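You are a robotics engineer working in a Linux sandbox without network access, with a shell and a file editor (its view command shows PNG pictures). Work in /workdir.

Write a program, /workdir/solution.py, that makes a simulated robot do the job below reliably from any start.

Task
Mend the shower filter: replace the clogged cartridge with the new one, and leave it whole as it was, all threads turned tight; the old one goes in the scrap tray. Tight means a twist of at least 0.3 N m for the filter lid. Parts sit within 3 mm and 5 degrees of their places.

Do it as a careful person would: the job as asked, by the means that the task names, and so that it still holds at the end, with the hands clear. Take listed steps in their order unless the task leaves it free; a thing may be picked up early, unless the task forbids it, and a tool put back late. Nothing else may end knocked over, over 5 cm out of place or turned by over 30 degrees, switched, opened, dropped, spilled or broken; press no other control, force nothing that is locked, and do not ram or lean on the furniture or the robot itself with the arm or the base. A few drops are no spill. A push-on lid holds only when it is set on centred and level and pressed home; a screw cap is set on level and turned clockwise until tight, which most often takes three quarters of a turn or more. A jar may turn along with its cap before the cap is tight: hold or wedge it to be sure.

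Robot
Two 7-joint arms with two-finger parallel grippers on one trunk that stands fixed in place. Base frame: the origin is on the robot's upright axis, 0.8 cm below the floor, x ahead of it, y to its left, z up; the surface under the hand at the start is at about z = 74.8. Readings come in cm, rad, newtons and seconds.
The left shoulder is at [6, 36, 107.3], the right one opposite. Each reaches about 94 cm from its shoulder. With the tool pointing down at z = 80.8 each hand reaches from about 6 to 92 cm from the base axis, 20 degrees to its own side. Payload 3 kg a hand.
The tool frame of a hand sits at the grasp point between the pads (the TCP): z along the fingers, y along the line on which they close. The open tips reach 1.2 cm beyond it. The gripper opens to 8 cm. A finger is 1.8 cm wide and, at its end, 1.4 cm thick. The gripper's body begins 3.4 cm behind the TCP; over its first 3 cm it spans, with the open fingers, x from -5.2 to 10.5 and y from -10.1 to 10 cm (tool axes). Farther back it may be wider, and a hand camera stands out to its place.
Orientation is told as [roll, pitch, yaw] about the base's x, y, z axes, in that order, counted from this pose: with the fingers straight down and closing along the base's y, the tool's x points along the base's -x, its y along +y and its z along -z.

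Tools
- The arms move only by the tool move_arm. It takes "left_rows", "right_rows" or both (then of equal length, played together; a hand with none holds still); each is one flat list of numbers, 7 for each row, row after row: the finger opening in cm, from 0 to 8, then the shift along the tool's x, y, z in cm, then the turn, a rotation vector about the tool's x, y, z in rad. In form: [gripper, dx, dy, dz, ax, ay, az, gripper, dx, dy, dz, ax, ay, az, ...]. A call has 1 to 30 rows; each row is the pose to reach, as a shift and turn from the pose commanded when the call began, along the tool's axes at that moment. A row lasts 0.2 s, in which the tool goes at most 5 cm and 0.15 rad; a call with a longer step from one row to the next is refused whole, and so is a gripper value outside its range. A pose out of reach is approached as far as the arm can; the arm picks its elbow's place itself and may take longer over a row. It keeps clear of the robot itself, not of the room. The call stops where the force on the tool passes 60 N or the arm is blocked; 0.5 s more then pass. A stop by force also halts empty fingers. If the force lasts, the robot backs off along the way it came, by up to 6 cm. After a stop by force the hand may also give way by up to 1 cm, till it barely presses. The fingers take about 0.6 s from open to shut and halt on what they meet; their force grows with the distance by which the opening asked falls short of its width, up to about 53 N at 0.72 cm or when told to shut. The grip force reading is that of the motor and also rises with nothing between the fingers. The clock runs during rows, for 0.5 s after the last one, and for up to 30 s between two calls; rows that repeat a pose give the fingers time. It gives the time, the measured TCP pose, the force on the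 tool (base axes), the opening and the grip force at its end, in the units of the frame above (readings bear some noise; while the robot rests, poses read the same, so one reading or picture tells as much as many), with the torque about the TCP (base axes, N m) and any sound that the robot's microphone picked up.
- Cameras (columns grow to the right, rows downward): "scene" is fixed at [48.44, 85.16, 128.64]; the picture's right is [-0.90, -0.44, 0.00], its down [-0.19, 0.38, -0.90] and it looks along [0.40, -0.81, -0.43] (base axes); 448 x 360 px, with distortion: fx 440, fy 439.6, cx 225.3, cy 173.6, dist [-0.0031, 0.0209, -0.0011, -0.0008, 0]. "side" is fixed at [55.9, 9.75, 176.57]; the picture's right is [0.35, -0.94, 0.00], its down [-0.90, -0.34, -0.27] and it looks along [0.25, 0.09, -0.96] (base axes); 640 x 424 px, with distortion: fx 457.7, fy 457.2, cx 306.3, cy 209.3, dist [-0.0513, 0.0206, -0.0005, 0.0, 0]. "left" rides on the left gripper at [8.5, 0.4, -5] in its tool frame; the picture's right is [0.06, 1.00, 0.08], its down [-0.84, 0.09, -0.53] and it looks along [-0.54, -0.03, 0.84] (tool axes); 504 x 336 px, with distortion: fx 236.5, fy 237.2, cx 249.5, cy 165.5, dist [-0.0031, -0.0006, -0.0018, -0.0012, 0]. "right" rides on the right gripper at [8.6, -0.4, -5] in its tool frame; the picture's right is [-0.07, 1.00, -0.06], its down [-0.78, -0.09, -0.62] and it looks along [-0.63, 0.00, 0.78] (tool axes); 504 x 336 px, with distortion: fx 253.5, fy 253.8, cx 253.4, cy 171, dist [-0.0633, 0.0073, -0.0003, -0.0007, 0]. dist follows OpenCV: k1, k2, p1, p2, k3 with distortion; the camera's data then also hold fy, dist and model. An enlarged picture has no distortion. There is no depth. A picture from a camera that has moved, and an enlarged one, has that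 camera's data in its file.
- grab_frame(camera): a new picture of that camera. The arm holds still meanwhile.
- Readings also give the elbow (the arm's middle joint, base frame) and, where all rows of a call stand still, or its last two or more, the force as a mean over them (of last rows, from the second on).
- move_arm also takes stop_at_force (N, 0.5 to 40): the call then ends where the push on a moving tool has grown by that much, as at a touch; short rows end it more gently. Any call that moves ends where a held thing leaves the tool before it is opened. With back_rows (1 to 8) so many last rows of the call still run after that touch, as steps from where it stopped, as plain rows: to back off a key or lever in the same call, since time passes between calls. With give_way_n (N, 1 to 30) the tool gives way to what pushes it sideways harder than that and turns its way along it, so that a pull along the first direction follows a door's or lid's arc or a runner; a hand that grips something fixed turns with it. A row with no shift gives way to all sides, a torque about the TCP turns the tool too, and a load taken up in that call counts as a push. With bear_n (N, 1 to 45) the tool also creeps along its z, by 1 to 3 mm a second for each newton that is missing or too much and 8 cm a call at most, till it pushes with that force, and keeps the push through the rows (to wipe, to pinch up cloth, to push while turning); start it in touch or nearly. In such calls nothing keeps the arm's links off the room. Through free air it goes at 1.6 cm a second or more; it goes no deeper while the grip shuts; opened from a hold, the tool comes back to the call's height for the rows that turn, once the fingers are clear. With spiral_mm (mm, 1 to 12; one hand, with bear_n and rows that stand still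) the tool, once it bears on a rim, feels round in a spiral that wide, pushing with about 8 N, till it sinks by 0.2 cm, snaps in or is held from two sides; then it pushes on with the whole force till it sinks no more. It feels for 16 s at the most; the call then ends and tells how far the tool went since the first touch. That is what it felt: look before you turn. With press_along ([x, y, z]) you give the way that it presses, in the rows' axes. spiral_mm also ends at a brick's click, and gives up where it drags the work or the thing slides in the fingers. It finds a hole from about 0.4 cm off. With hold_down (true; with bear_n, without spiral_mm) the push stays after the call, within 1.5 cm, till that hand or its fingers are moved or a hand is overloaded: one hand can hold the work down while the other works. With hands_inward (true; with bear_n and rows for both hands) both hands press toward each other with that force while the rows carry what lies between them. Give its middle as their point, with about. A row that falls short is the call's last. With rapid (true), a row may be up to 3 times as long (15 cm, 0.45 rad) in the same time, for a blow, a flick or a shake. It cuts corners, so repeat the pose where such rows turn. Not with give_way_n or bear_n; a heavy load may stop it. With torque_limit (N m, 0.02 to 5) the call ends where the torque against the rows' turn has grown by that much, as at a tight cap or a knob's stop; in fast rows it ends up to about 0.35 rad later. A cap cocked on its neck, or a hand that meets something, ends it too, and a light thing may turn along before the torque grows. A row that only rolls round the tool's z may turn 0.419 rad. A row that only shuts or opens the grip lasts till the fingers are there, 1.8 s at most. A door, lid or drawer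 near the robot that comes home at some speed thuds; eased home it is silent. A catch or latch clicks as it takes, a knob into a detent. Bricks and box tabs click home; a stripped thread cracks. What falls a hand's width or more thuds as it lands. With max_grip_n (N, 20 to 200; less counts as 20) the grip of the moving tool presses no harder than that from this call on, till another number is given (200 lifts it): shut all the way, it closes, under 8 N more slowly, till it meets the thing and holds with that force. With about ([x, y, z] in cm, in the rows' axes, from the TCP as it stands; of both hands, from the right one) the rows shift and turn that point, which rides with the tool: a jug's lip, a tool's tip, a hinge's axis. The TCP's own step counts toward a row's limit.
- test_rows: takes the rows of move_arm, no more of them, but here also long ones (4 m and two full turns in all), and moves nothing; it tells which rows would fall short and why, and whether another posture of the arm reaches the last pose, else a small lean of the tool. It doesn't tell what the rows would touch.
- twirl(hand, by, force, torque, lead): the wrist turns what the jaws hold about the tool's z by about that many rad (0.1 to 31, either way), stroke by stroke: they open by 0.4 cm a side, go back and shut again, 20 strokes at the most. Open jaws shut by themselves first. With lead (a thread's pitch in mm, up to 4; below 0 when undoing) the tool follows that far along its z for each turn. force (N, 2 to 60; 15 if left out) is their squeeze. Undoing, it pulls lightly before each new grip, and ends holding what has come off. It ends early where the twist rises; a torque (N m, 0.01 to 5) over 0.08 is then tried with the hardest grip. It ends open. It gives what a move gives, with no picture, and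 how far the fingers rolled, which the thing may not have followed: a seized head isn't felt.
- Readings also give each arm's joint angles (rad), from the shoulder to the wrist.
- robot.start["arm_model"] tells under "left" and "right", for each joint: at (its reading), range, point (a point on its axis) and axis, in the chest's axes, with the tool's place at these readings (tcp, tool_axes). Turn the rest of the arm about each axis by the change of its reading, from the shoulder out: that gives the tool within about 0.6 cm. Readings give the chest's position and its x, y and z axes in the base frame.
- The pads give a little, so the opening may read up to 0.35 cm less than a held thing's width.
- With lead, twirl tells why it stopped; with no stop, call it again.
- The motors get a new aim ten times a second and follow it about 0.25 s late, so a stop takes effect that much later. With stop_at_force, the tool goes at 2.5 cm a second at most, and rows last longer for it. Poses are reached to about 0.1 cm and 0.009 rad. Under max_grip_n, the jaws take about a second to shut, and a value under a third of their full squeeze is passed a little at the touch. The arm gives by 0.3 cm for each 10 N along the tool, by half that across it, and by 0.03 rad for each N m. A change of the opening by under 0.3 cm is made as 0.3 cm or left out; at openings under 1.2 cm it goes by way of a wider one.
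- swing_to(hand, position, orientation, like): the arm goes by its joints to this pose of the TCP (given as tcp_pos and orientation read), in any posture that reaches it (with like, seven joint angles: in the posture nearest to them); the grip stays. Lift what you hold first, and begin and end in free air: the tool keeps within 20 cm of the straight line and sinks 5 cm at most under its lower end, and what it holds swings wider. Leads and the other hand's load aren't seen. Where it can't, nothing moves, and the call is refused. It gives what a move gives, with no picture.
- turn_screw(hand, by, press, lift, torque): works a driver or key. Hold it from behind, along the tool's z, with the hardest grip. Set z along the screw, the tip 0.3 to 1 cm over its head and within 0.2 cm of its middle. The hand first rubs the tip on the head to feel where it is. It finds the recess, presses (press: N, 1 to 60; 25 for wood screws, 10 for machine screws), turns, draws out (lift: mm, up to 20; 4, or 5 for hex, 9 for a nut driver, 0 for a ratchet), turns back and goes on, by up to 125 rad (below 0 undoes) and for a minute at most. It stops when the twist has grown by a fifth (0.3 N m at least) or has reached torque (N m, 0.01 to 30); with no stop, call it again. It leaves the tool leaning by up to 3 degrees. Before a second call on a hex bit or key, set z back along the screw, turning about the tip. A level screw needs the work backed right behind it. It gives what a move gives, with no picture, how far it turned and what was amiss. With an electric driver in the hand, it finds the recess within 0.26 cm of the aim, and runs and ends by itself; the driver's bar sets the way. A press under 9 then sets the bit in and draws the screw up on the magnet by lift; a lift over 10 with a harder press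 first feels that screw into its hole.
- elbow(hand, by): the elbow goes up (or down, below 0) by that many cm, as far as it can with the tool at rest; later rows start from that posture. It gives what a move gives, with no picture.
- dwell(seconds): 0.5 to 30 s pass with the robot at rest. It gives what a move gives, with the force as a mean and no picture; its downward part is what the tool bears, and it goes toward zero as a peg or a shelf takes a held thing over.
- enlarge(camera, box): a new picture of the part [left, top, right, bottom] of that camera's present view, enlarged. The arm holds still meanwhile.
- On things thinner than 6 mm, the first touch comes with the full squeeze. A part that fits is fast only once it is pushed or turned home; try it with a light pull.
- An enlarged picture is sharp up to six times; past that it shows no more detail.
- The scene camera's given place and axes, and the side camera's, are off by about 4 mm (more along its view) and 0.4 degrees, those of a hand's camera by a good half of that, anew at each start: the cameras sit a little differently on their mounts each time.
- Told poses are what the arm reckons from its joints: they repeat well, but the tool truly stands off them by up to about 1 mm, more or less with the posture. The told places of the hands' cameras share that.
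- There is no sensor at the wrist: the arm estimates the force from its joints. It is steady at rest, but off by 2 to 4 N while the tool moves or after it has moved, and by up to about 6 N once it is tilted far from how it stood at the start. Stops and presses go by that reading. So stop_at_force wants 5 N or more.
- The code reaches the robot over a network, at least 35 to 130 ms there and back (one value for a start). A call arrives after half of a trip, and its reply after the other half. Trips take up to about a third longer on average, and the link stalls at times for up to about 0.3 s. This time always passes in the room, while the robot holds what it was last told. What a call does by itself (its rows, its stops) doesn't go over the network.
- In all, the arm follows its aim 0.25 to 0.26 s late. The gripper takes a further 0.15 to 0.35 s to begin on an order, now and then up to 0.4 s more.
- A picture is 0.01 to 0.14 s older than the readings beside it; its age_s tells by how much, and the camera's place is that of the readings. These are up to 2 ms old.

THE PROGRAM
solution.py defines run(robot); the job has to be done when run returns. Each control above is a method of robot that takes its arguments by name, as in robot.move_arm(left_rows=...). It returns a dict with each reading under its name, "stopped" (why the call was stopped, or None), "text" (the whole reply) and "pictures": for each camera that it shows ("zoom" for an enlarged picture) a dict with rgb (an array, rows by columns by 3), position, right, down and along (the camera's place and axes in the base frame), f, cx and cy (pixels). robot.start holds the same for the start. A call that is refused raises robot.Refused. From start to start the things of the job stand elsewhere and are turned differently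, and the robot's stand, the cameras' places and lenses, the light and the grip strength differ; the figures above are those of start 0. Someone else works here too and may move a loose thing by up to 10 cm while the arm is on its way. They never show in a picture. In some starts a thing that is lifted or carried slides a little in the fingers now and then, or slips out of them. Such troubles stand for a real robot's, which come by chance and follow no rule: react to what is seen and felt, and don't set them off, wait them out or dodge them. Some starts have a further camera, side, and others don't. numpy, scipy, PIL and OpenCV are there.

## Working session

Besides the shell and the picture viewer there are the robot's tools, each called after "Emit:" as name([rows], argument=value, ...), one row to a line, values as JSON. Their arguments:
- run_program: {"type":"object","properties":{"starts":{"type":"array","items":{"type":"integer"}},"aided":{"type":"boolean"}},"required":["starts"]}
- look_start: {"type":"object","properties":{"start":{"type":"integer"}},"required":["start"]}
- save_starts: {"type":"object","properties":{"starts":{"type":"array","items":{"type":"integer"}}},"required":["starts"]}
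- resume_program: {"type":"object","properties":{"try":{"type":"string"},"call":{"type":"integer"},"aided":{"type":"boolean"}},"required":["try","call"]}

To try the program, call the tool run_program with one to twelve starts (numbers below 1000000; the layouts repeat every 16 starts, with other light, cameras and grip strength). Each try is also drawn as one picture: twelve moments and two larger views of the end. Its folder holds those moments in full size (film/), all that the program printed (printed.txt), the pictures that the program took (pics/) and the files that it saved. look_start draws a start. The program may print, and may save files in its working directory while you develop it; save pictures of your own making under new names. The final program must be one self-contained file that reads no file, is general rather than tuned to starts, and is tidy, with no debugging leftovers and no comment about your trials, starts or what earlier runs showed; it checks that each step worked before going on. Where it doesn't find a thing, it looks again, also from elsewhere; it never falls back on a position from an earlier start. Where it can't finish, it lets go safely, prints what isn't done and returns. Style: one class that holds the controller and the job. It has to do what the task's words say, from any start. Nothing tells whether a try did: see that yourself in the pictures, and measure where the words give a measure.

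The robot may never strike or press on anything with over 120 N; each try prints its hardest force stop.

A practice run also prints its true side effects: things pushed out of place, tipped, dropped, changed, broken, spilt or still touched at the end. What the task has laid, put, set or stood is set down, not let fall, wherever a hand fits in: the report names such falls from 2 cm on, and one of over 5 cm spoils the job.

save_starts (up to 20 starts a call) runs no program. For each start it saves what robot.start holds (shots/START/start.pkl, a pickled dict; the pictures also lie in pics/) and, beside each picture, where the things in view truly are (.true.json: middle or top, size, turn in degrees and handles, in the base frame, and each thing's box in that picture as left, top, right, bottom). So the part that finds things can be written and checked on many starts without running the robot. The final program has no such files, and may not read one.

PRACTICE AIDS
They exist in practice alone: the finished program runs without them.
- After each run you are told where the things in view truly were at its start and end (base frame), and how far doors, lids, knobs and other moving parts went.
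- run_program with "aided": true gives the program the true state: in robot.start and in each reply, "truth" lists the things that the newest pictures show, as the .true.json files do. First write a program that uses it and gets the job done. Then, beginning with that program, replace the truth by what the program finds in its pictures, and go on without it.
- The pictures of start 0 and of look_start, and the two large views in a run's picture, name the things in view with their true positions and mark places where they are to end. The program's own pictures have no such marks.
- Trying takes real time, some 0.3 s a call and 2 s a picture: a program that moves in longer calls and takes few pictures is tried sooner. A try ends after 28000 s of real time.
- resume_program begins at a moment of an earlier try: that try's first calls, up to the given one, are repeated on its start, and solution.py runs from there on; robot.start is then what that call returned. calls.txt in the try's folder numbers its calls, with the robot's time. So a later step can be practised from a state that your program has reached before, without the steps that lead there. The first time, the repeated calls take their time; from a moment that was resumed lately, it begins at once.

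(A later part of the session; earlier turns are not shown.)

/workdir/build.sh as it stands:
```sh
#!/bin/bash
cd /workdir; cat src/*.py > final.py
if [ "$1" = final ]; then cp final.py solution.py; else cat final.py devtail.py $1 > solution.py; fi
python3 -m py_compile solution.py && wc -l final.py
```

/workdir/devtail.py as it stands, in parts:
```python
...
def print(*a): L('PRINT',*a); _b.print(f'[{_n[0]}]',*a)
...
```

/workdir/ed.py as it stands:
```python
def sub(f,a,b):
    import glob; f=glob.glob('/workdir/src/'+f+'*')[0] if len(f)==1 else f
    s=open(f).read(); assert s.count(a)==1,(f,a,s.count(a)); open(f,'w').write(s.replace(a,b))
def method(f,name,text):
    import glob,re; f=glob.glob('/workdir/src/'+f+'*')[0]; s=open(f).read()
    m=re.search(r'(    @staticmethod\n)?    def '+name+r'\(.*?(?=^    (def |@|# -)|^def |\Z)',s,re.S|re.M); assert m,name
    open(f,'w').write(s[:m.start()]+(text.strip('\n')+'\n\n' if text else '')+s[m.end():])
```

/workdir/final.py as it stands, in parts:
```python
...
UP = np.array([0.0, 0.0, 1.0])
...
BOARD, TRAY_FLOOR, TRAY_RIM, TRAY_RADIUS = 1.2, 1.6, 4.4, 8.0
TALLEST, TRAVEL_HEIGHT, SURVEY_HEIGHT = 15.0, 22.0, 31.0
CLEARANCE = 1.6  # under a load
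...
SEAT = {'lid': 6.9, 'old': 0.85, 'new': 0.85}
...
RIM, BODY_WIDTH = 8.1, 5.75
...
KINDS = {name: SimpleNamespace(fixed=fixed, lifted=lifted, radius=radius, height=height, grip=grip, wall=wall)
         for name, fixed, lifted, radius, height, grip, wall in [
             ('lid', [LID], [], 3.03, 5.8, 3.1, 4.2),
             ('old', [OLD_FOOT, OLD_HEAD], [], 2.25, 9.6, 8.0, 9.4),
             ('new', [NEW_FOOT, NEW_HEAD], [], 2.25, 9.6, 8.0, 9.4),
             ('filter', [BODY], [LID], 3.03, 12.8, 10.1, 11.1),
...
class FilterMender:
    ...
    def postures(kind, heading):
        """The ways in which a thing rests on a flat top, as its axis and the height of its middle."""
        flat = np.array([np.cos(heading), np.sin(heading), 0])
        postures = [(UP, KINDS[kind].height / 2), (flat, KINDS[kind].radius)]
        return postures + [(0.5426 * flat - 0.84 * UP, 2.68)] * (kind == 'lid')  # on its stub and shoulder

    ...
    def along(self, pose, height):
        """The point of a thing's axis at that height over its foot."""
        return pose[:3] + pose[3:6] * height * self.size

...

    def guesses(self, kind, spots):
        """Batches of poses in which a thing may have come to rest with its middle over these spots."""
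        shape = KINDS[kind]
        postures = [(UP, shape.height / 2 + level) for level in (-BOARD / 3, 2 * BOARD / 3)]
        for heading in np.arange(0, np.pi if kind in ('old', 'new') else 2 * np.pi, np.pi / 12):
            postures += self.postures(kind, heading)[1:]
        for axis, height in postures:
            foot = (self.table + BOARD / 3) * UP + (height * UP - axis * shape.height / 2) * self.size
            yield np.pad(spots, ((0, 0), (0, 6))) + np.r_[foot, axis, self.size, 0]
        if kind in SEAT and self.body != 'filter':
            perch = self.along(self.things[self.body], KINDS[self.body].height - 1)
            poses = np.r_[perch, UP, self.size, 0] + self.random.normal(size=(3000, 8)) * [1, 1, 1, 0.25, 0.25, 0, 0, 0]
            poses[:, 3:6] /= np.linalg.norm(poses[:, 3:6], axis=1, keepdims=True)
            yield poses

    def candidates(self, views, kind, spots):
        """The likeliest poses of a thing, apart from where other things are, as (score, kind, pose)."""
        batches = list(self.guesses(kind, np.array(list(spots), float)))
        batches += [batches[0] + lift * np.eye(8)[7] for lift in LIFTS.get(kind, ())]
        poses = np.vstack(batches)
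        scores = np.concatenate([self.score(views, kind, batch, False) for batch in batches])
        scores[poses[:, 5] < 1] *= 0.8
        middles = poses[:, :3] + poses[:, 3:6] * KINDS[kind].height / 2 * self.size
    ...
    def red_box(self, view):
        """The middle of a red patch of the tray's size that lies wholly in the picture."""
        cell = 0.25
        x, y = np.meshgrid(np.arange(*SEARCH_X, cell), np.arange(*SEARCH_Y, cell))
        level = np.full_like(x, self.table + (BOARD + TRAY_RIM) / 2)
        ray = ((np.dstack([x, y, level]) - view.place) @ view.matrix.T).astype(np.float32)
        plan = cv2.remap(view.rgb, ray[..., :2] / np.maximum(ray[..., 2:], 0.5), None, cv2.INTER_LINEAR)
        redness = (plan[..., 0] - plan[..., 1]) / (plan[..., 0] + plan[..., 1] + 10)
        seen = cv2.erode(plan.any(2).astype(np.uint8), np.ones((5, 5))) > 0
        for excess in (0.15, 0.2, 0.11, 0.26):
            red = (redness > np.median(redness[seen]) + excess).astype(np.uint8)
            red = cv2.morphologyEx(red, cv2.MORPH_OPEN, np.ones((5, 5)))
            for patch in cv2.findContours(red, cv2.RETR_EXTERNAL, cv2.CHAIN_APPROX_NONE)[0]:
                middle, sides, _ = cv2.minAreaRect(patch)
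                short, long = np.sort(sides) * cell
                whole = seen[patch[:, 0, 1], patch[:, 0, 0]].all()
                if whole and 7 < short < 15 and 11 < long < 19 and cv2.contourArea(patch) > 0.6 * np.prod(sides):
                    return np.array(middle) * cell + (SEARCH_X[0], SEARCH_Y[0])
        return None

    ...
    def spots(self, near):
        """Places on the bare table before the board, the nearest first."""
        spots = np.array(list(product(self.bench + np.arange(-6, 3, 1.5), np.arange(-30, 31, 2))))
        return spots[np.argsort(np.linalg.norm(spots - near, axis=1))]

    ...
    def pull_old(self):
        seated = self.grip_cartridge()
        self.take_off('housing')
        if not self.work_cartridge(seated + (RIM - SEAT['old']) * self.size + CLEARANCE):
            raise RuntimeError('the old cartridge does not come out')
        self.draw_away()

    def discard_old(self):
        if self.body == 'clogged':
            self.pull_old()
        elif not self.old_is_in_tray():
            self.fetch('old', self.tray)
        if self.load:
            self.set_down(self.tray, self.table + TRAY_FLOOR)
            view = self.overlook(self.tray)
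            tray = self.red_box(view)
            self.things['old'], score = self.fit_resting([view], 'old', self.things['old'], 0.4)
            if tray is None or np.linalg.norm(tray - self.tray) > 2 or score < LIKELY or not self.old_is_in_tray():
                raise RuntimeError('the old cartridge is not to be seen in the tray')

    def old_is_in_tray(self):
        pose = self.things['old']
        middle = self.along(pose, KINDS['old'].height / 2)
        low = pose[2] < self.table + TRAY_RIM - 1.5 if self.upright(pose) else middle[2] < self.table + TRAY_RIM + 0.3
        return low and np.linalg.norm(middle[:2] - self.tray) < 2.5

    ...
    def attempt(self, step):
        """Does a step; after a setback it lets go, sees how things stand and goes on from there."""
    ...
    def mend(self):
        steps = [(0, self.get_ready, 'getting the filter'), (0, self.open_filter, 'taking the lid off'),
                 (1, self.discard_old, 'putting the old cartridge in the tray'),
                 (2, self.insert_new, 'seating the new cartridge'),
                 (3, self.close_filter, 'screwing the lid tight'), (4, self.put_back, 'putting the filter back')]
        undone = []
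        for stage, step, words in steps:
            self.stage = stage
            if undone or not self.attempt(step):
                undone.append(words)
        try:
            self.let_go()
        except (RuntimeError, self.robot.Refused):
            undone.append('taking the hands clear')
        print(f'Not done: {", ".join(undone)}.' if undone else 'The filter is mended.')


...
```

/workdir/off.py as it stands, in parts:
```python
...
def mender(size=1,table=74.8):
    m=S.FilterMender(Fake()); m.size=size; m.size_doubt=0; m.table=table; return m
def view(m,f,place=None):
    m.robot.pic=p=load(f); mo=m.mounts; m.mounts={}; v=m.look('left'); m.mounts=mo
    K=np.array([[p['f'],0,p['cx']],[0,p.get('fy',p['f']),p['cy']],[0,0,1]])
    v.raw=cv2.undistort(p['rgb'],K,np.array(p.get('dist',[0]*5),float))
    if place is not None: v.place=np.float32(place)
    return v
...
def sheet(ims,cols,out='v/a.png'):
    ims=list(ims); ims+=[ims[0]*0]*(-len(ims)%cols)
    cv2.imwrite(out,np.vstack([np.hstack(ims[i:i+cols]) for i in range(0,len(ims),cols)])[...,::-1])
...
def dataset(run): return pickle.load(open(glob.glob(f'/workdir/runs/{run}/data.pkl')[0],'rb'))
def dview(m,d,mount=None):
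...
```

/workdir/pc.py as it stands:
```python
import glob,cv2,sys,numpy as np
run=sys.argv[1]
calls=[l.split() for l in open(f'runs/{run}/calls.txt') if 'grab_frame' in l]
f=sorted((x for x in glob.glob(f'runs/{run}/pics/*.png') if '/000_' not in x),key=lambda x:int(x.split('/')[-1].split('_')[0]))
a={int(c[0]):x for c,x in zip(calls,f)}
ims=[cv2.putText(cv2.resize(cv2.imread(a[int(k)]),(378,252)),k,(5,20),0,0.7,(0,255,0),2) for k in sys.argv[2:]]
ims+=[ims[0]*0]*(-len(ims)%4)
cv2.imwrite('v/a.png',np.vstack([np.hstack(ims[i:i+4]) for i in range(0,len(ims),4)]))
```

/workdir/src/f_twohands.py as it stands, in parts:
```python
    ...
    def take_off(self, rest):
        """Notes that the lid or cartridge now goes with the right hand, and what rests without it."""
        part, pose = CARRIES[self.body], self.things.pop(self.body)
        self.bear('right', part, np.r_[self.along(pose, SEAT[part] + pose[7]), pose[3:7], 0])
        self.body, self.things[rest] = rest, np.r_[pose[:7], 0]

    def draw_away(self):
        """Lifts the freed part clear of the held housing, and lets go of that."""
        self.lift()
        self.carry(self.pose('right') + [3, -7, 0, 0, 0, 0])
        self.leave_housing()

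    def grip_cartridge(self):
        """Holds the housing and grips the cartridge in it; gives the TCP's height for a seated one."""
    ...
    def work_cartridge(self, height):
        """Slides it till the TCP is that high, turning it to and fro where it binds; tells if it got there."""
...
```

Emit:
run_program(starts=[300,301,302,303,1316,2317,3318,4319,5320,6321,7322,8323])

```text
start 300: the program ran to its end; ended at 1125 s after 520 calls; force stops 0; side effects: none; picture: runs/071_start300/film.png
truly, at the start (base frame, cm): new cartridge middle [77.1, 31.0, 80.8], turned 141.0 degrees; filter lid middle [79.7, 14.2, 85.8], turned -74.0 degrees; scrap tray top [83.2, -5.8, 76.4], turned 100.0 degrees; scrap tray middle [83.2, -5.8, 77.5], turned 100.0 degrees; filter housing middle [79.7, 14.2, 80.1], turned -74.0 degrees
truly, at the end (base frame, cm): new cartridge middle [79.8, 14.2, 81.6], turned 141.0 degrees; filter lid middle [79.8, 14.3, 85.8], turned -64.0 degrees; clogged cartridge middle [83.4, -5.5, 81.2], turned -89.0 degrees; scrap tray top [83.2, -5.8, 76.4], turned 100.0 degrees; filter housing middle [79.8, 14.3, 80.1], turned -72.0 degrees; shower filter kit board middle [82.0, 11.6, 75.5], turned -85.0 degrees; scrap tray middle [83.2, -5.8, 77.5], turned 100.0 degrees
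Setback: the old cartridge has slid to the fingertips.
The lid has taken a twist of 0.93 N m.
The filter is mended.

start 301: the program ran to its end; ended at 2419 s after 1075 calls; force stops 0; side effects: none; picture: runs/071_start301/film.png
truly, at the start (base frame, cm): new cartridge middle [80.1, 28.1, 80.6], turned -60.0 degrees; filter lid middle [79.2, 7.4, 85.8], turned -95.0 degrees; scrap tray top [81.4, -11.7, 76.1], turned 91.0 degrees; filter housing middle [79.2, 7.4, 79.9], turned -95.0 degrees
truly, at the end (base frame, cm): new cartridge middle [79.3, 7.4, 81.5], turned -106.0 degrees; filter lid middle [79.3, 7.5, 85.8], turned 36.0 degrees; clogged cartridge middle [81.7, -11.4, 81.0], turned -92.0 degrees; scrap tray top [81.4, -11.7, 76.1], turned 91.0 degrees; filter housing middle [79.3, 7.5, 79.9], turned -135.0 degrees; scrap tray middle [81.4, -11.7, 77.2], turned 91.0 degrees; shower filter kit board middle [82.1, 6.5, 75.1], turned -89.0 degrees
Setback: the lid has slipped out.
Setback: the filter is not where it was.
Setback: the filter is not where it was.
Setback: the lid did not go down on its seat.
The lid has taken a twist of 1.98 N m.
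The filter is mended.

start 302: the program ran to its end; ended at 1181 s after 551 calls; force stops 0; side effects: none; picture: runs/071_start302/film.png
truly, at the start (base frame, cm): new cartridge middle [75.0, 29.7, 79.5], turned 92.0 degrees; filter lid middle [77.9, 11.1, 84.3], turned -71.0 degrees; scrap tray top [81.5, -5.4, 75.3], turned 99.0 degrees; scrap tray middle [81.5, -5.4, 76.5], turned 99.0 degrees; filter housing middle [77.9, 11.1, 78.8], turned -71.0 degrees; shower filter kit board middle [81.2, 10.4, 74.3], turned -85.0 degrees
truly, at the end (base frame, cm): new cartridge middle [77.9, 11.0, 80.3], turned 92.0 degrees; filter lid middle [77.9, 11.0, 84.3], turned -121.0 degrees; clogged cartridge middle [81.2, -5.4, 79.9], turned -85.0 degrees; scrap tray top [81.5, -5.4, 75.3], turned 99.0 degrees; filter housing middle [77.9, 11.0, 78.8], turned -69.0 degrees; shower filter kit board middle [81.2, 10.4, 74.3], turned -85.0 degrees; scrap tray middle [81.5, -5.4, 76.5], turned 99.0 degrees
The lid has taken a twist of 0.93 N m.
The filter is mended.

start 303: the program ran to its end; ended at 918 s after 438 calls; force stops 0; side effects: none; picture: runs/071_start303/film.png
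truly, at the start (base frame, cm): new cartridge middle [79.7, 21.4, 80.2], turned -60.0 degrees; filter lid middle [78.8, -2.4, 85.2], turned 175.0 degrees; scrap tray top [81.2, -18.8, 76.1], turned 95.0 degrees; scrap tray middle [81.2, -18.8, 77.2], turned 95.0 degrees; filter housing middle [78.8, -2.4, 79.6], turned -107.0 degrees
truly, at the end (base frame, cm): new cartridge middle [79.2, -2.9, 81.0], turned -88.0 degrees; filter lid middle [79.2, -2.8, 84.9], turned -118.0 degrees; clogged cartridge middle [81.1, -19.3, 80.6], turned -108.0 degrees; scrap tray top [81.2, -18.8, 76.1], turned 95.0 degrees; scrap tray middle [81.2, -18.8, 77.2], turned 95.0 degrees; filter housing middle [79.2, -2.8, 79.6], turned -135.0 degrees
The lid has taken a twist of 0.81 N m.
The filter is mended.

start 1316: the program ran to its end; ended at 1081 s after 514 calls; force stops 0; side effects: none; picture: runs/071_start1316/film.png
truly, at the start (base frame, cm): new cartridge middle [75.3, 31.4, 80.3], turned -102.0 degrees; filter lid middle [80.3, 11.8, 85.5], turned 15.0 degrees; scrap tray top [83.8, -3.6, 75.9], turned 97.0 degrees; scrap tray middle [83.8, -3.6, 77.0], turned 97.0 degrees; filter housing middle [80.3, 11.8, 79.6], turned -76.0 degrees; shower filter kit board middle [81.3, 14.1, 75.0], turned -83.0 degrees
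truly, at the end (base frame, cm): new cartridge middle [80.4, 11.8, 81.2], turned -105.0 degrees; filter lid middle [80.3, 11.7, 85.4], turned -51.0 degrees; clogged cartridge middle [83.9, -3.3, 80.7], turned -108.0 degrees; scrap tray top [83.8, -3.6, 75.9], turned 97.0 degrees; filter housing middle [80.3, 11.7, 79.6], turned -71.0 degrees; shower filter kit board middle [81.3, 14.1, 75.0], turned -83.0 degrees
The lid has taken a twist of 1.18 N m.
The filter is mended.

start 2317: the program ran to its end; ended at 1298 s after 610 calls; force stops 0; side effects: none; picture: runs/071_start2317/film.png
truly, at the start (base frame, cm): new cartridge middle [80.1, 28.1, 80.6], turned -60.0 degrees; filter lid middle [79.2, 7.4, 85.8], turned -95.0 degrees; scrap tray top [81.4, -11.7, 76.1], turned 91.0 degrees; scrap tray middle [81.4, -11.7, 77.2], turned 91.0 degrees; filter housing middle [79.2, 7.4, 79.9], turned -95.0 degrees
truly, at the end (base frame, cm): new cartridge middle [79.3, 7.2, 81.5], turned -77.0 degrees; filter lid middle [79.2, 7.3, 85.8], turned -86.0 degrees; clogged cartridge middle [82.0, -11.5, 81.0], turned -85.0 degrees; scrap tray top [81.4, -11.7, 76.1], turned 91.0 degrees; filter housing middle [79.2, 7.3, 79.9], turned -85.0 degrees; scrap tray middle [81.4, -11.7, 77.2], turned 91.0 degrees; shower filter kit board middle [82.1, 6.5, 75.1], turned -89.0 degrees
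Setback: the filter is not to be seen in the hand.
While setting down: the filter is not to be seen in the hand.
Setback: the lid has slipped out.
The lid has taken a twist of 0.84 N m.
The filter is mended.

start 3318: the program ran to its end; ended at 1007 s after 481 calls; force stops 0; side effects: none; picture: runs/071_start3318/film.png
truly, at the start (base frame, cm): new cartridge middle [76.8, 35.2, 80.9], turned 50.0 degrees; filter lid middle [80.2, 11.2, 85.9], turned -70.0 degrees; scrap tray top [83.8, -4.3, 76.5], turned 98.0 degrees; scrap tray middle [83.8, -4.3, 77.6], turned 98.0 degrees; filter housing middle [80.2, 11.2, 80.1], turned -70.0 degrees
truly, at the end (base frame, cm): new cartridge middle [80.4, 11.0, 81.7], turned 48.0 degrees; filter lid middle [80.3, 11.0, 85.9], turned -36.0 degrees; clogged cartridge middle [84.2, -3.7, 81.3], turned -103.0 degrees; scrap tray top [83.8, -4.3, 76.5], turned 98.0 degrees; filter housing middle [80.3, 11.0, 80.1], turned -72.0 degrees; shower filter kit board middle [82.6, 12.6, 75.5], turned -84.0 degrees; scrap tray middle [83.8, -4.3, 77.6], turned 98.0 degrees
The lid has taken a twist of 1.25 N m.
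The filter is mended.

start 4319: the program ran to its end; ended at 920 s after 441 calls; force stops 0; side effects: none; picture: runs/071_start4319/film.png
truly, at the start (base frame, cm): new cartridge middle [79.7, 21.4, 80.2], turned -60.0 degrees; filter lid middle [78.8, -2.4, 85.2], turned 175.0 degrees; scrap tray top [81.2, -18.8, 76.1], turned 95.0 degrees; scrap tray middle [81.2, -18.8, 77.2], turned 95.0 degrees
truly, at the end (base frame, cm): new cartridge middle [79.0, -2.6, 81.0], turned -66.0 degrees; filter lid middle [79.0, -2.6, 84.9], turned -114.0 degrees; clogged cartridge middle [81.2, -18.6, 80.6], turned -110.0 degrees; scrap tray top [81.2, -18.8, 76.1], turned 95.0 degrees; scrap tray middle [81.2, -18.8, 77.2], turned 95.0 degrees; filter housing middle [79.0, -2.6, 79.6], turned -114.0 degrees
The lid has taken a twist of 1.15 N m.
The filter is mended.

start 5320: the program ran to its end; ended at 1072 s after 516 calls; force stops 0; side effects: none; picture: runs/071_start5320/film.png
truly, at the start (base frame, cm): new cartridge middle [81.4, 13.1, 78.9], turned 65.0 degrees; filter lid middle [80.6, -5.6, 83.4], turned -91.0 degrees; scrap tray top [82.7, -21.6, 74.9], turned 85.0 degrees; scrap tray middle [82.7, -21.6, 76.0], turned 85.0 degrees; filter housing middle [80.6, -5.6, 78.2], turned -91.0 degrees; shower filter kit board middle [83.9, -5.1, 74.0], turned -95.0 degrees
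truly, at the end (base frame, cm): new cartridge middle [80.9, -5.8, 79.6], turned 45.0 degrees; filter lid middle [80.8, -5.7, 83.4], turned -69.0 degrees; clogged cartridge middle [82.2, -21.8, 79.2], turned -99.0 degrees; scrap tray top [82.8, -21.6, 74.9], turned 85.0 degrees; scrap tray middle [82.8, -21.6, 76.0], turned 85.0 degrees; filter housing middle [80.8, -5.7, 78.2], turned -131.0 degrees
The lid has taken a twist of 1.06 N m.
Setback: the filter has slid to the fingertips.
Setback: the filter has slipped out.
The filter is mended.

start 6321: the program ran to its end; ended at 1100 s after 502 calls; force stops 0; side effects: none; picture: runs/071_start6321/film.png
truly, at the start (base frame, cm): new cartridge middle [77.6, 34.0, 80.0], turned 126.0 degrees; filter lid middle [80.3, 11.2, 85.1], turned 141.0 degrees; scrap tray top [82.5, -8.2, 75.7], turned 93.0 degrees; scrap tray middle [82.5, -8.2, 76.8], turned 93.0 degrees
truly, at the end (base frame, cm): new cartridge middle [80.4, 11.2, 80.8], turned 122.0 degrees; filter lid middle [80.4, 11.2, 84.9], turned -67.0 degrees; clogged cartridge middle [82.5, -8.1, 80.4], turned -118.0 degrees; scrap tray top [82.5, -8.2, 75.7], turned 93.0 degrees; filter housing middle [80.4, 11.2, 79.3], turned -103.0 degrees; shower filter kit board middle [82.5, 10.3, 74.8], turned -87.0 degrees; scrap tray middle [82.5, -8.2, 76.8], turned 93.0 degrees
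The lid has taken a twist of 0.95 N m.
The filter is mended.

start 7322: the program ran to its end; ended at 3286 s after 1265 calls; force stops 0; side effects: filter housing was pushed out of place; picture: runs/071_start7322/film.png
truly, at the start (base frame, cm): new cartridge middle [77.6, 28.0, 80.5], turned 4.0 degrees; filter lid middle [79.0, 11.5, 85.6], turned -82.0 degrees; scrap tray top [82.5, -7.3, 76.1], turned -100.0 degrees; scrap tray middle [82.5, -7.3, 77.2], turned -100.0 degrees; filter housing middle [79.0, 11.5, 79.8], turned -82.0 degrees; shower filter kit board middle [81.8, 9.1, 75.1], turned -87.0 degrees
truly, at the end (base frame, cm): new cartridge middle [77.6, 28.0, 80.5], turned 4.0 degrees; filter lid middle [62.8, -21.8, 77.4], turned 113.0 degrees; clogged cartridge middle [84.3, -9.6, 79.9], turned -59.0 degrees; scrap tray top [83.7, -7.6, 76.1], turned -99.0 degrees; filter housing middle [64.6, 0.0, 78.6], turned -82.0 degrees; shower filter kit board middle [81.8, 9.1, 75.1], turned -87.0 degrees; scrap tray middle [83.7, -7.6, 77.2], turned -99.0 degrees
Setback: the old cartridge has slipped out.
Setback: the old cartridge has slipped out.
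Setback: the tray is not to be seen.
Setback: the tray is not to be seen.
Setback: the old cartridge is not to be seen.
Setback: the old cartridge is not to be seen.
Setback: the old cartridge is not to be seen.
Setback: the tray is not to be seen.
Setback: the old cartridge is not to be seen.
Setback: the old cartridge is not to be seen.
Setback: the old cartridge is not to be seen.
Setback: the old cartridge is not to be seen.
Not done: putting the old cartridge in the tray, seating the new cartridge, screwing the lid tight, putting the filter back.

start 8323: the program ran to its end; ended at 1027 s after 481 calls; force stops 0; side effects: none; picture: runs/071_start8323/film.png
truly, at the start (base frame, cm): new cartridge middle [77.5, 32.2, 79.8], turned -42.0 degrees; filter lid middle [80.3, 14.0, 84.2], turned -85.0 degrees; scrap tray top [84.3, -2.3, 75.9], turned 97.0 degrees; scrap tray middle [84.3, -2.3, 76.9], turned 97.0 degrees
truly, at the end (base frame, cm): new cartridge middle [80.3, 13.9, 80.5], turned -48.0 degrees; filter lid middle [80.3, 13.9, 84.2], turned -22.0 degrees; clogged cartridge middle [84.2, -2.1, 80.1], turned -115.0 degrees; scrap tray top [84.3, -2.3, 75.9], turned 97.0 degrees; filter housing middle [80.3, 13.9, 79.1], turned -91.0 degrees; shower filter kit board middle [82.7, 13.7, 74.9], turned -84.0 degrees
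The lid has taken a twist of 0.72 N m.
The filter is mended.
```

```bash
cd /workdir && grep grab_frame runs/071_start7322/calls.txt | awk '$1>150&&$1<420{printf "%s:%d ",$1,$2}'
```

```text
177:394 180:398 182:400 186:414 191:421 192:421 200:446 225:480 228:484 230:486 239:509 240:509 243:520 245:525 248:536 250:541 253:553 255:558 258:570 260:575 262:579 265:585 268:588 271:591 277:604 278:604 281:615 283:620 286:633 288:638 291:649 293:654 296:665 298:670 300:677 302:682 304:689 306:694 309:703 311:708 314:715 315:715 319:722 320:722 325:730 326:730 329:735 333:743 334:744 337:750 339:752 343:759 344:759 347:768 349:773 352:785 354:790 357:801 359:806 362:817 364:822 366:829 368:834 371:844 373:849 376:856 378:861 380:866 381:866 385:873 386:873 391:881 392:881 395:885 399:894 400:894 403:900 405:902 409:910 410:910 413:920 415:925 418:937 
```

View /workdir/runs/071_start7322/film.png

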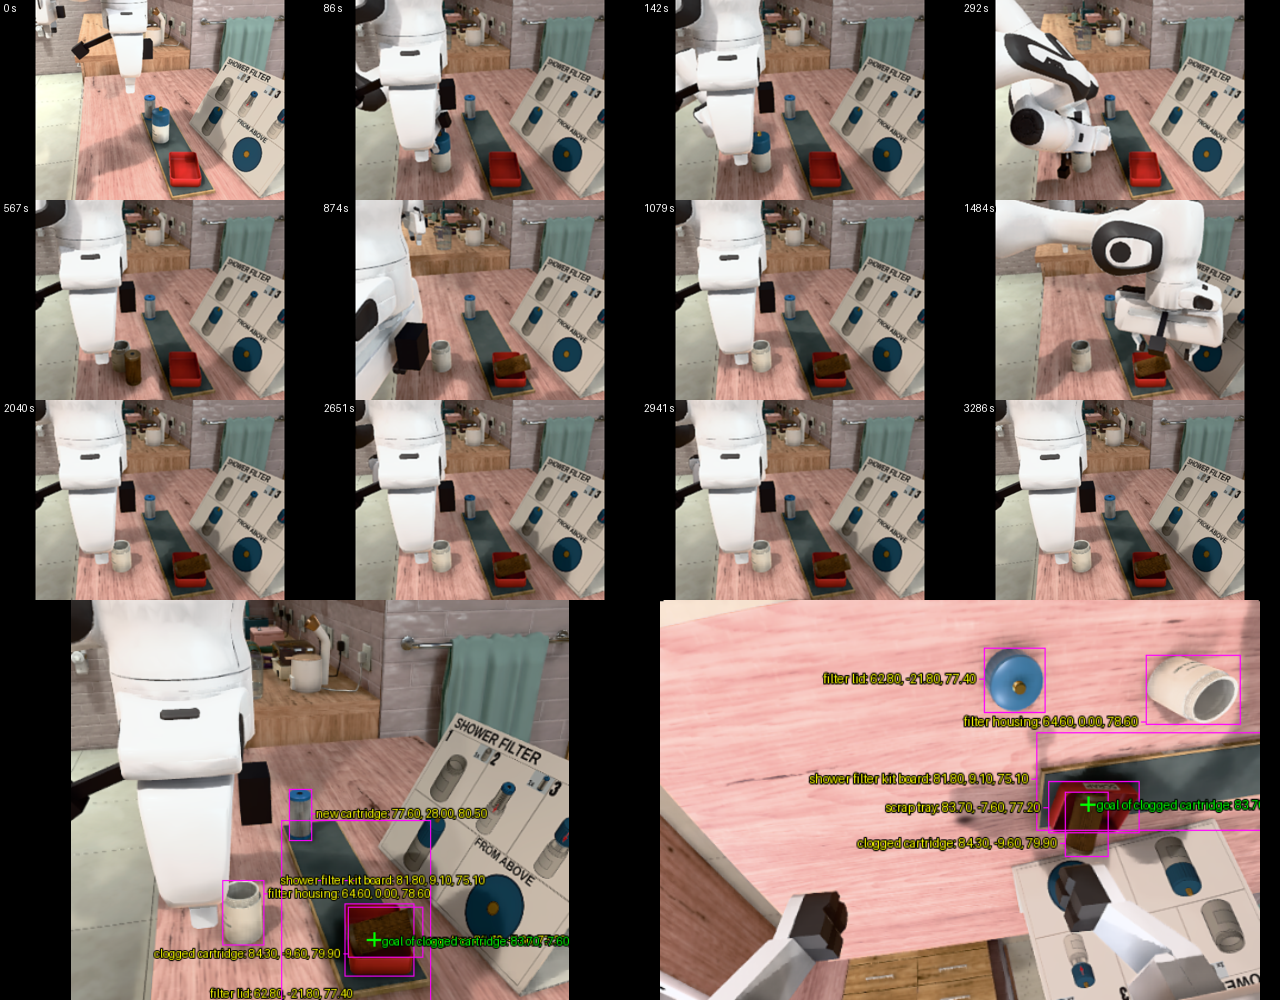

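```bash
cd /workdir && cat > t7322.py <<'E'
from off import *
run='071_start7322'
calls=[l.split() for l in open(f'runs/{run}/calls.txt') if 'grab_frame' in l]
f=sorted((x for x in glob.glob(f'runs/{run}/pics/*.png') if '/000_' not in x),key=lambda x:int(x.split('/')[-1].split('_')[0]))
A={int(c[0]):x for c,x in zip(calls,f)}
m=mender(1.0,74.5)
def plan(v,z,x0=68,x1=112,y0=-30,y1=30,cell=.16):
    y,x=np.meshgrid(np.arange(y0,y1,cell),np.arange(x0,x1,cell))
    ray=((np.dstack([x,y,x*0+z])-v.place)@v.matrix.T).astype(np.float32)
    p=cv2.remap(v.raw,ray[...,:2]/np.maximum(ray[...,2:],.5),None,1)
    for X in range(70,112,10): p[int((X-x0)/cell),::4]=(0,255,0)
    return p
if __name__=='__main__':
    print(len(f),len(calls),max(A))
    ims=[plan(view(m,A[k]),z) for k,z in((314,74.5),(380,74.5),(339,77.3),(378,77.3))]
    for r in('060_start150','060_start152','060_start153','060_start147'):
        D=dataset(r); d=D[1]; t=D[8]['table']; p=plan(dview(m,d),t); c=D[0]['truth']['filter lid']['centre']
        ims.append(cv2.circle(p,(int((c[1]+30)/.16),int((c[0]-68)/.16)),4,(255,255,0),-1))
    sheet(ims,4)
E
python3 t7322.py
```

```text
470 470 1264
```

View /workdir/v/a.png

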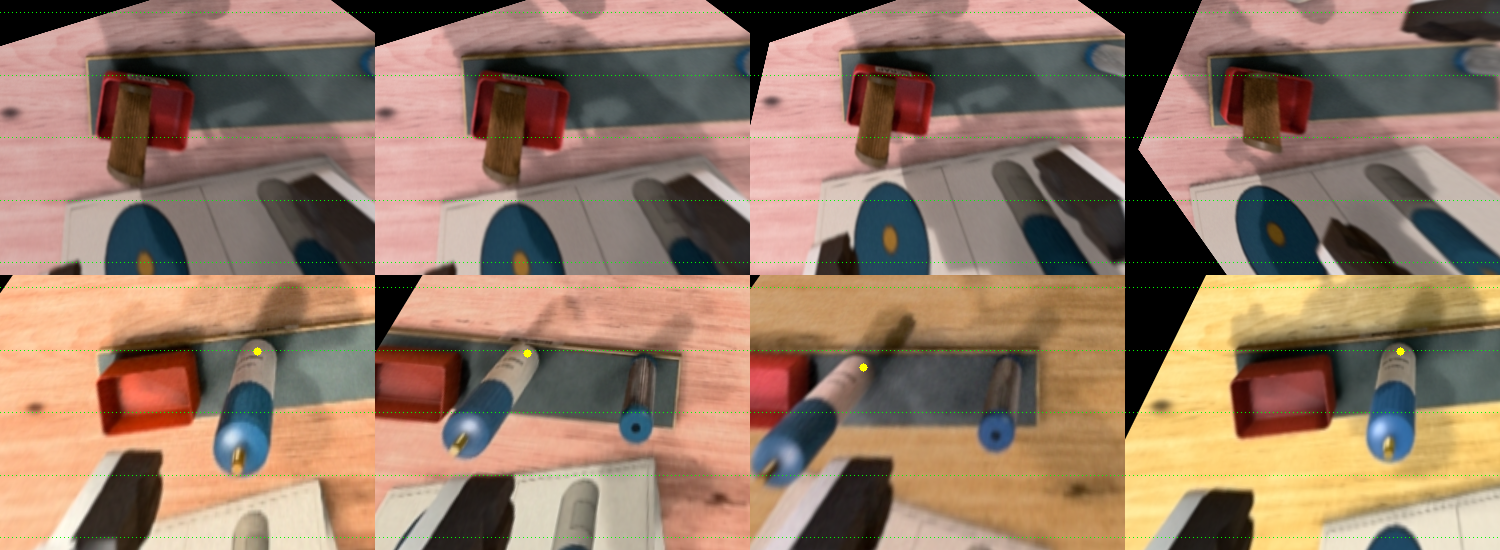

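```bash
cd /workdir && python3 - <<'E'
from ed import *
method('c','guesses','''    def guesses(self, kind, spots):
        """Batches of poses in which a thing may have come to rest with its middle over these spots."""
        shape, headings = KINDS[kind], np.arange(24) * np.pi / 12

        def batch(places, level, axis, height):
            foot = (self.table + level) * UP + (height * UP - axis * shape.height / 2) * self.size
            return np.pad(places, ((0, 0), (0, 6))) + np.r_[foot, axis, self.size, 0]

        for level in (0, BOARD):
            yield batch(spots, level, UP, shape.height / 2)
        for heading in headings[:12] if kind in ('old', 'new') else headings:
            yield from (batch(spots, BOARD / 3, *posture) for posture in self.postures(kind, heading)[1:])
        by_tray = [] if self.tray is None else spots[np.linalg.norm(spots - self.tray, axis=1) < TRAY_RADIUS + 2]
        for heading, (slope, level) in product(headings, PROPPED if len(by_tray) else []):
            axis = Rotation.from_euler('ZY', [heading, -slope]).apply([1, 0, 0])
            yield batch(by_tray, level, axis, shape.radius)
        if kind in SEAT and self.body != 'filter':
            perch = self.along(self.things[self.body], KINDS[self.body].height - 1)
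            poses = np.r_[perch, UP, self.size, 0] + self.random.normal(size=(3000, 8)) * [1, 1, 1, 0.25, 0.25, 0, 0, 0]
            poses[:, 3:6] /= np.linalg.norm(poses[:, 3:6], axis=1, keepdims=True)
            yield poses
''')
sub('a',"TALLEST, TRAVEL_HEIGHT","PROPPED = [(0, TRAY_FLOOR), (0.33, 3.0), (0.55, 3.0), (0, TRAY_RIM)]  # slope and level of what has fallen on the tray\nTALLEST, TRAVEL_HEIGHT")
sub('c','''        for excess in (0.15, 0.2, 0.11, 0.26):
''','''        for gap, excess in product((1, 25), (0.15, 0.2, 0.11, 0.26)):  # something may lie across it
''')
sub('c','''            red = cv2.morphologyEx(red, cv2.MORPH_OPEN, np.ones((5, 5)))
''','''            red = cv2.morphologyEx(red, cv2.MORPH_OPEN, np.ones((5, 5)))
            red = cv2.morphologyEx(red, cv2.MORPH_CLOSE, np.ones((gap, gap)))
''')
sub('g','''        undone = []
        for stage, step, words in steps:
            self.stage = stage
            if undone or not self.attempt(step):
                undone.append(words)
''','''        undone, stuck = [], False
        for stage, step, words in steps:
            self.stage = stage
            if stuck or not self.attempt(step):
                undone.append(words)
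                self.things, stuck = {}, stuck or (stage, self.body) != (1, 'housing')  # scrap holds up nothing
''')
E
./build.sh final; awk 'length>120' final.py; cat > t2.py <<'E'
from t7322 import *
np.set_printoptions(precision=2,suppress=True,linewidth=200)
m.size=1.0; m.table=74.5; m.tray=np.array([82.5,-7.3]); m.body='housing'; m.things={'housing':np.r_[64.6,0,74.5,0,0,1,1,0]}
ks=[k for k in sorted(A) if 313<k<560]; close=[]
for k in ks:
    v=view(m,A[k]); d=np.linalg.norm(v.place[:2]-[84,-9])
    if 'right' in A[k] and (v.place[2]>108 and k<345 or d<15):
        b=m.red_box(v); c=max(m.candidates([v],'old',S.product(range(*S.SEARCH_X),v.place[1]+np.arange(-32,33))),key=S.FIRST)
        print(k,v.place.round(),b,'%.2f'%c[0],m.along(c[2],4.8),c[2][3:6])
E
python3 t2.py | head -24
```

```text
1236 final.py
319 [ 49. -39. 110.] None 0.42 [ 81.56 -10.19  79.5 ] [-0.63 -0.56  0.54]
325 [ 62. -19. 110.] [83.75 -7.5 ] 0.32 [ 83.77 -10.01  80.47] [-1.    0.05  0.03]
333 [ 40. -19. 110.] [83.85 -7.28] 0.37 [84.78 -9.54 79.44] [ 0.73 -0.27  0.63]
343 [ 50. -17. 110.] [83.48 -7.36] 0.34 [84.44 -9.65 79.25] [ 0.78 -0.22  0.58]
362 [ 71.  -7. 101.] [83.69 -7.4 ] 0.44 [83.94 -9.59 79.89] [ 0.93 -0.19  0.32]
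366 [ 70.  -5. 101.] [84.28 -6.34] 0.43 [84.19 -9.7  79.66] [ 0.91 -0.19  0.37]
376 [ 70.  -5. 101.] [85.75 -6.25] 0.45 [84.17 -9.62 79.68] [ 0.91 -0.2   0.37]
428 [ 70.  -5. 101.] [83.88 -7.55] 0.49 [ 88.99 -10.44  79.45] [-0.69  0.14  0.71]
432 [ 72.  -9. 102.] [83.86 -7.27] 0.45 [83.95 -9.56 80.01] [ 0.93 -0.19  0.33]
436 [ 70.  -4. 102.] [83.78 -7.55] 0.40 [83.77 -9.53 80.18] [ 0.93 -0.19  0.32]
459 [ 70.  -6. 101.] [83.81 -7.5 ] 0.44 [ 88.46 -10.44  79.67] [-0.7   0.09  0.71]
463 [ 70.  -5. 102.] [83.81 -7.55] 0.40 [83.72 -9.52 80.23] [ 0.93 -0.19  0.31]
473 [ 70.  -5. 101.] [83.79 -7.52] 0.41 [83.71 -9.52 80.23] [ 0.93 -0.2   0.31]
477 [ 71.  -8. 101.] [83.87 -7.41] 0.39 [83.98 -9.59 79.92] [ 0.93 -0.19  0.32]
481 [ 70.  -5. 102.] [83.81 -7.53] 0.40 [83.73 -9.53 80.2 ] [ 0.93 -0.2   0.32]
487 [ 74. -18. 102.] [84.17 -7.48] 0.40 [ 84.03 -10.02  80.27] [ 0.96 -0.14  0.23]
500 [ 74. -16. 102.] None 0.40 [85.23 -9.38 78.78] [ 0.81 -0.22  0.54]
504 [ 70.  -5. 101.] [83.87 -7.54] 0.41 [83.75 -9.55 80.2 ] [ 0.93 -0.2   0.31]
508 [ 71.  -8. 102.] [83.87 -7.39] 0.44 [83.98 -9.6  79.96] [ 0.92 -0.19  0.34]
533 [ 70.  -5. 102.] [83.88 -7.51] 0.38 [83.72 -9.54 80.28] [ 0.93 -0.19  0.31]
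537 [ 70.  -5. 101.] [83.76 -7.55] 0.40 [83.67 -9.53 80.21] [ 0.93 -0.2   0.31]
541 [ 71.  -7. 101.] [83.85 -7.4 ] 0.42 [84.03 -9.61 79.88] [ 0.93 -0.19  0.33]
```

```bash
cd /workdir && python3 - <<'E'
from ed import *
sub('g','''        seated = self.grip_cartridge()
        self.take_off('housing')
        if not self.work_cartridge(seated + (RIM - SEAT['old']) * self.size + CLEARANCE):
            raise RuntimeError('the old cartridge does not come out')
        self.draw_away()
''','''        if self.body == 'clogged':
            seated = self.grip_cartridge()
            self.take_off('housing')
            if not self.work_cartridge(seated + (RIM - SEAT['old']) * self.size + CLEARANCE):
                raise RuntimeError('the old cartridge does not come out')
            self.draw_away()
''')
sub('g','''        if self.body == 'clogged':
            self.pull_old()
        elif not self.old_is_in_tray():
''','''        self.pull_old()  # it may have slipped back in
        if not self.load and not self.old_is_in_tray():
''')
sub('g','''                 (1, self.discard_old,''','''                 (1, self.pull_old, 'pulling the old cartridge out'),
                 (1, self.discard_old,''')
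sub('g',"stuck or (stage, self.body) != (1, 'housing')  # scrap holds up nothing","stuck or step != self.discard_old  # the scrap holds nothing up")
E
cat > hook_7322.py <<'E'
def _hook(m):
    m.table=TT; m.size=SZ; m.size_doubt=0; m.home=np.array([79.0,11.5]); m.bench=79-14.5; m.tray=np.array([82.5,-7.3]); m.body='housing'
    m.mounts={'right':np.zeros((2,3)),'left':np.zeros((2,3))}; m.jaws['right']=0
    a=m.attempt
    m.attempt=lambda step: True if m.stage!=1 else a(step)
E
grep -h "= get_ready" runs/060_start154/log.txt | grep -o "table.*size [0-9.]*"
```

```text
table 74.53 size 0.998
```

```bash
cd /workdir && sed -i 's/TT/74.53/; s/SZ/0.998/' hook_7322.py && ./build.sh hook_7322.py
```

```text
1237 final.py
```

Emit:
resume_program(try="071_start7322", call=315, aided=true)

```text
start 7322: the program ran to its end; ended at 1196 s after 184 calls; force stops 0; side effects: filter housing was pushed out of place; picture: runs/072_start7322/film.png
truly, at the start (base frame, cm): new cartridge middle [77.6, 28.0, 80.5], turned 4.0 degrees; filter lid middle [79.0, 11.5, 85.6], turned -82.0 degrees; scrap tray top [82.5, -7.3, 76.1], turned -100.0 degrees; scrap tray middle [82.5, -7.3, 77.2], turned -100.0 degrees; filter housing middle [79.0, 11.5, 79.8], turned -82.0 degrees; shower filter kit board middle [81.8, 9.1, 75.1], turned -87.0 degrees
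truly, at the end (base frame, cm): new cartridge middle [77.6, 28.0, 80.5], turned 4.0 degrees; filter lid middle [62.8, -21.8, 77.4], turned 113.0 degrees; clogged cartridge middle [84.0, -7.3, 80.9], turned -29.0 degrees; scrap tray top [83.7, -7.6, 76.1], turned -99.0 degrees; filter housing middle [64.6, 0.0, 78.6], turned -82.0 degrees; shower filter kit board middle [81.8, 9.1, 75.1], turned -87.0 degrees; scrap tray middle [83.7, -7.6, 77.2], turned -99.0 degrees
[184] The filter is mended.
```

```bash
cd /workdir && grep -n "> take old\|> set_down\|> release" runs/072_start7322/log.txt | cut -c1-110; awk '/> take old/{f=1} f&&/^ *#.* t/{print substr($0,1,105); if(++n>13)exit}' runs/072_start7322/log.txt | sed 's/^ *//'; grep grab_frame runs/071_start301/calls.txt | awk '$1>330{printf "%s ",$1}'
```

```text
89: > take old [83.86 -7.49]
103: > set_down [61.50 -12.00] 74.53
113:  > release old [63.26 -16.34 76.90 -0.38 0.93 -0.00 1.00 0.00]
212: > take old [83.86 -7.49]
225: > set_down [61.50 -12.00] 74.53
235:  > release old [61.39 -11.90 74.74 0.02 -0.01 1.00 1.00 0.00]
305: > take old [83.86 -7.49]
320: > set_down [83.78 -7.45] 76.13
329:  > release old [83.85 -7.50 76.15 -0.00 0.00 1.00 1.00 0.00]
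#47 t858.0 r n24 [79.26, -11.64, 96.49] [0.0, 0.394, 2.049] F [1.6, 0.9, -0.1] tw -0.01 o 8.0 
#48 t861.5 r n14 [87.21, -10.23, 91.03] [0.0, 0.602, 2.934] F [0.1, 1.9, 1.1] tw -0.04 o 8.0 
#49 t863.8 r n9 [87.17, -10.28, 86.64] [0.0, 0.602, 2.934] F [1.2, 0.2, 1.3] tw 0.13 o 8.0 
#51 t864.7 r n1 [87.38, -10.26, 85.93] [0.0, 0.602, 2.929] F [0.9, -0.4, 1.6] tw 0.06 o 8.0 
#52 t867.2 r n10 [87.39, -10.15, 81.29] [0.002, 0.599, 2.934] F [0.2, 2.3, 1.2] tw -0.01 o 8.0 
#53 t869.0 r n3 [87.37, -10.23, 81.26] [0.002, 0.6, 2.934] F [0.8, 1.3, 1.5] tw -0.05 o 4.44 
#54 t870.3 r n4 [87.41, -10.25, 85.77] [0.002, 0.597, 2.936] F [0.2, 1.7, -2.5] tw -0.04 o 4.44 
#56 t876.1 r n24 [70.83, -11.14, 84.44] [0.004, 0.426, 1.033] F [1.0, -0.2, -3.6] tw -0.12 o 4.44 
#57 t881.4 r n24 [62.5, -9.09, 80.48] [0.0, 0.258, -0.855] F [1.7, 0.0, -2.6] tw 0.04 o 4.44 
#58 t882.8 r n4 [60.4, -8.92, 79.74] [0.003, 0.227, -1.197] F [2.1, 0.7, -2.1] tw 0.09 o 4.44 
#60 t883.9 r n2 [60.4, -8.85, 79.48] [-0.005, 0.236, -1.197] F [0.5, 1.5, -1.9] tw 0.08 o 4.44 
#61 t886.8 r n18 [60.35, -8.81, 76.87] [0.004, 0.227, -1.185] F [0.7, 0.8, -3.8] tw 0.00 o 4.44 stopped
#62 t888.0 r n14 [60.36, -8.87, 76.86] [0.002, 0.227, -1.185] F [1.2, 2.3, -2.2] tw -0.00 o 4.44 stoppe
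#63 t889.5 r n3 [60.36, -8.86, 76.86] [0.002, 0.227, -1.185] F [2.1, 3.0, -0.4] tw 0.07 o 8.0 
351 354 356 360 365 366 369 373 376 379 382 390 391 396 415 418 421 424 445 446 453 458 459 462 464 470 475 476 479 481 487 746 748 757 838 841 843 847 852 853 859 860 863 865 868 870 873 876 879 882 888 889 896 1051 1053 1059 1062 1065 1067 1072 1073 
```

```bash
cd /workdir && python3 pc.py 071_start301 391 396 415 421 424 453 470 487 746 748 838 896
```

```text
(no output)
```

View /workdir/v/a.png

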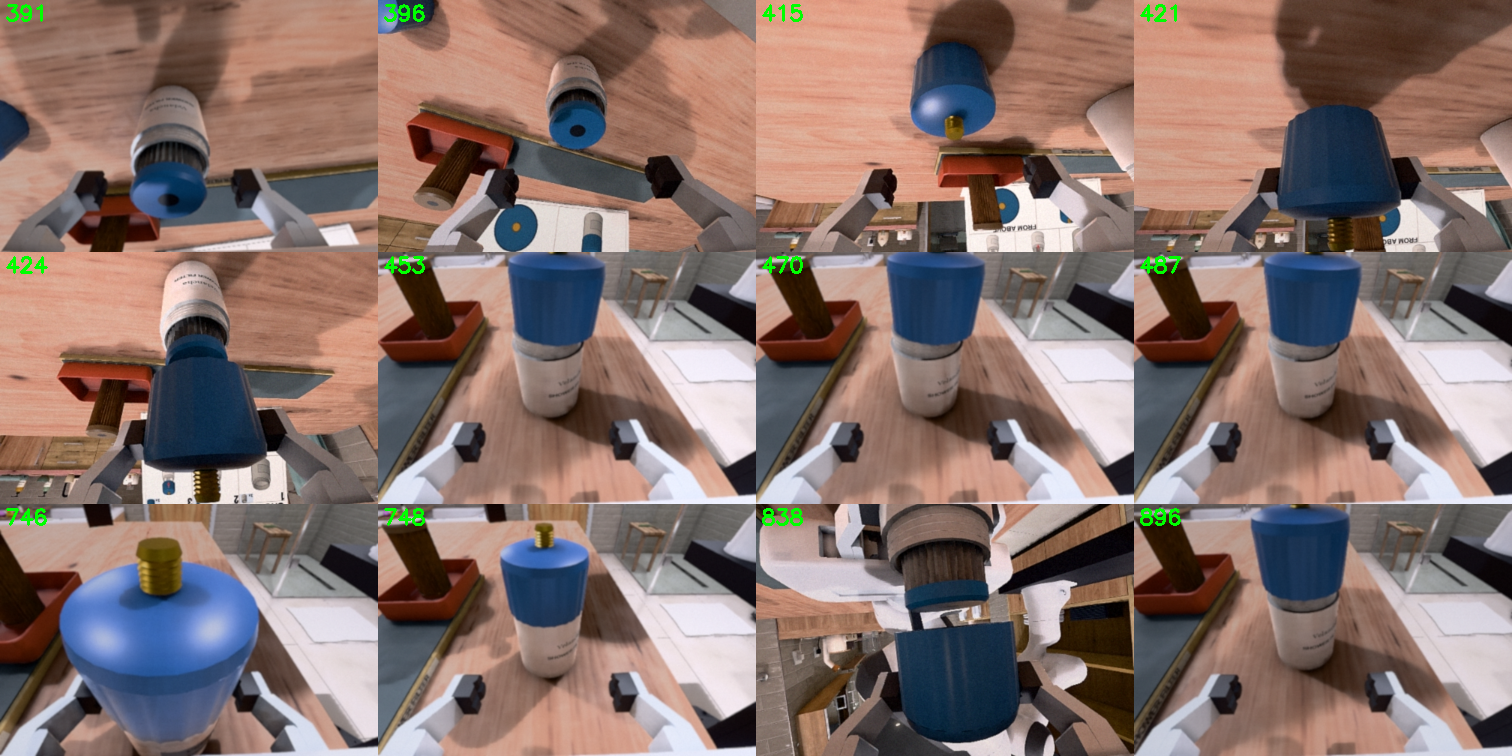

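```bash
cd /workdir && ./build.sh final; cp -r src src_073; awk 'length>120' solution.py; md5sum solution.py
```

```text
1237 final.py
f9ec668bcbff7194d0c11da0d5e39caa  solution.py
```

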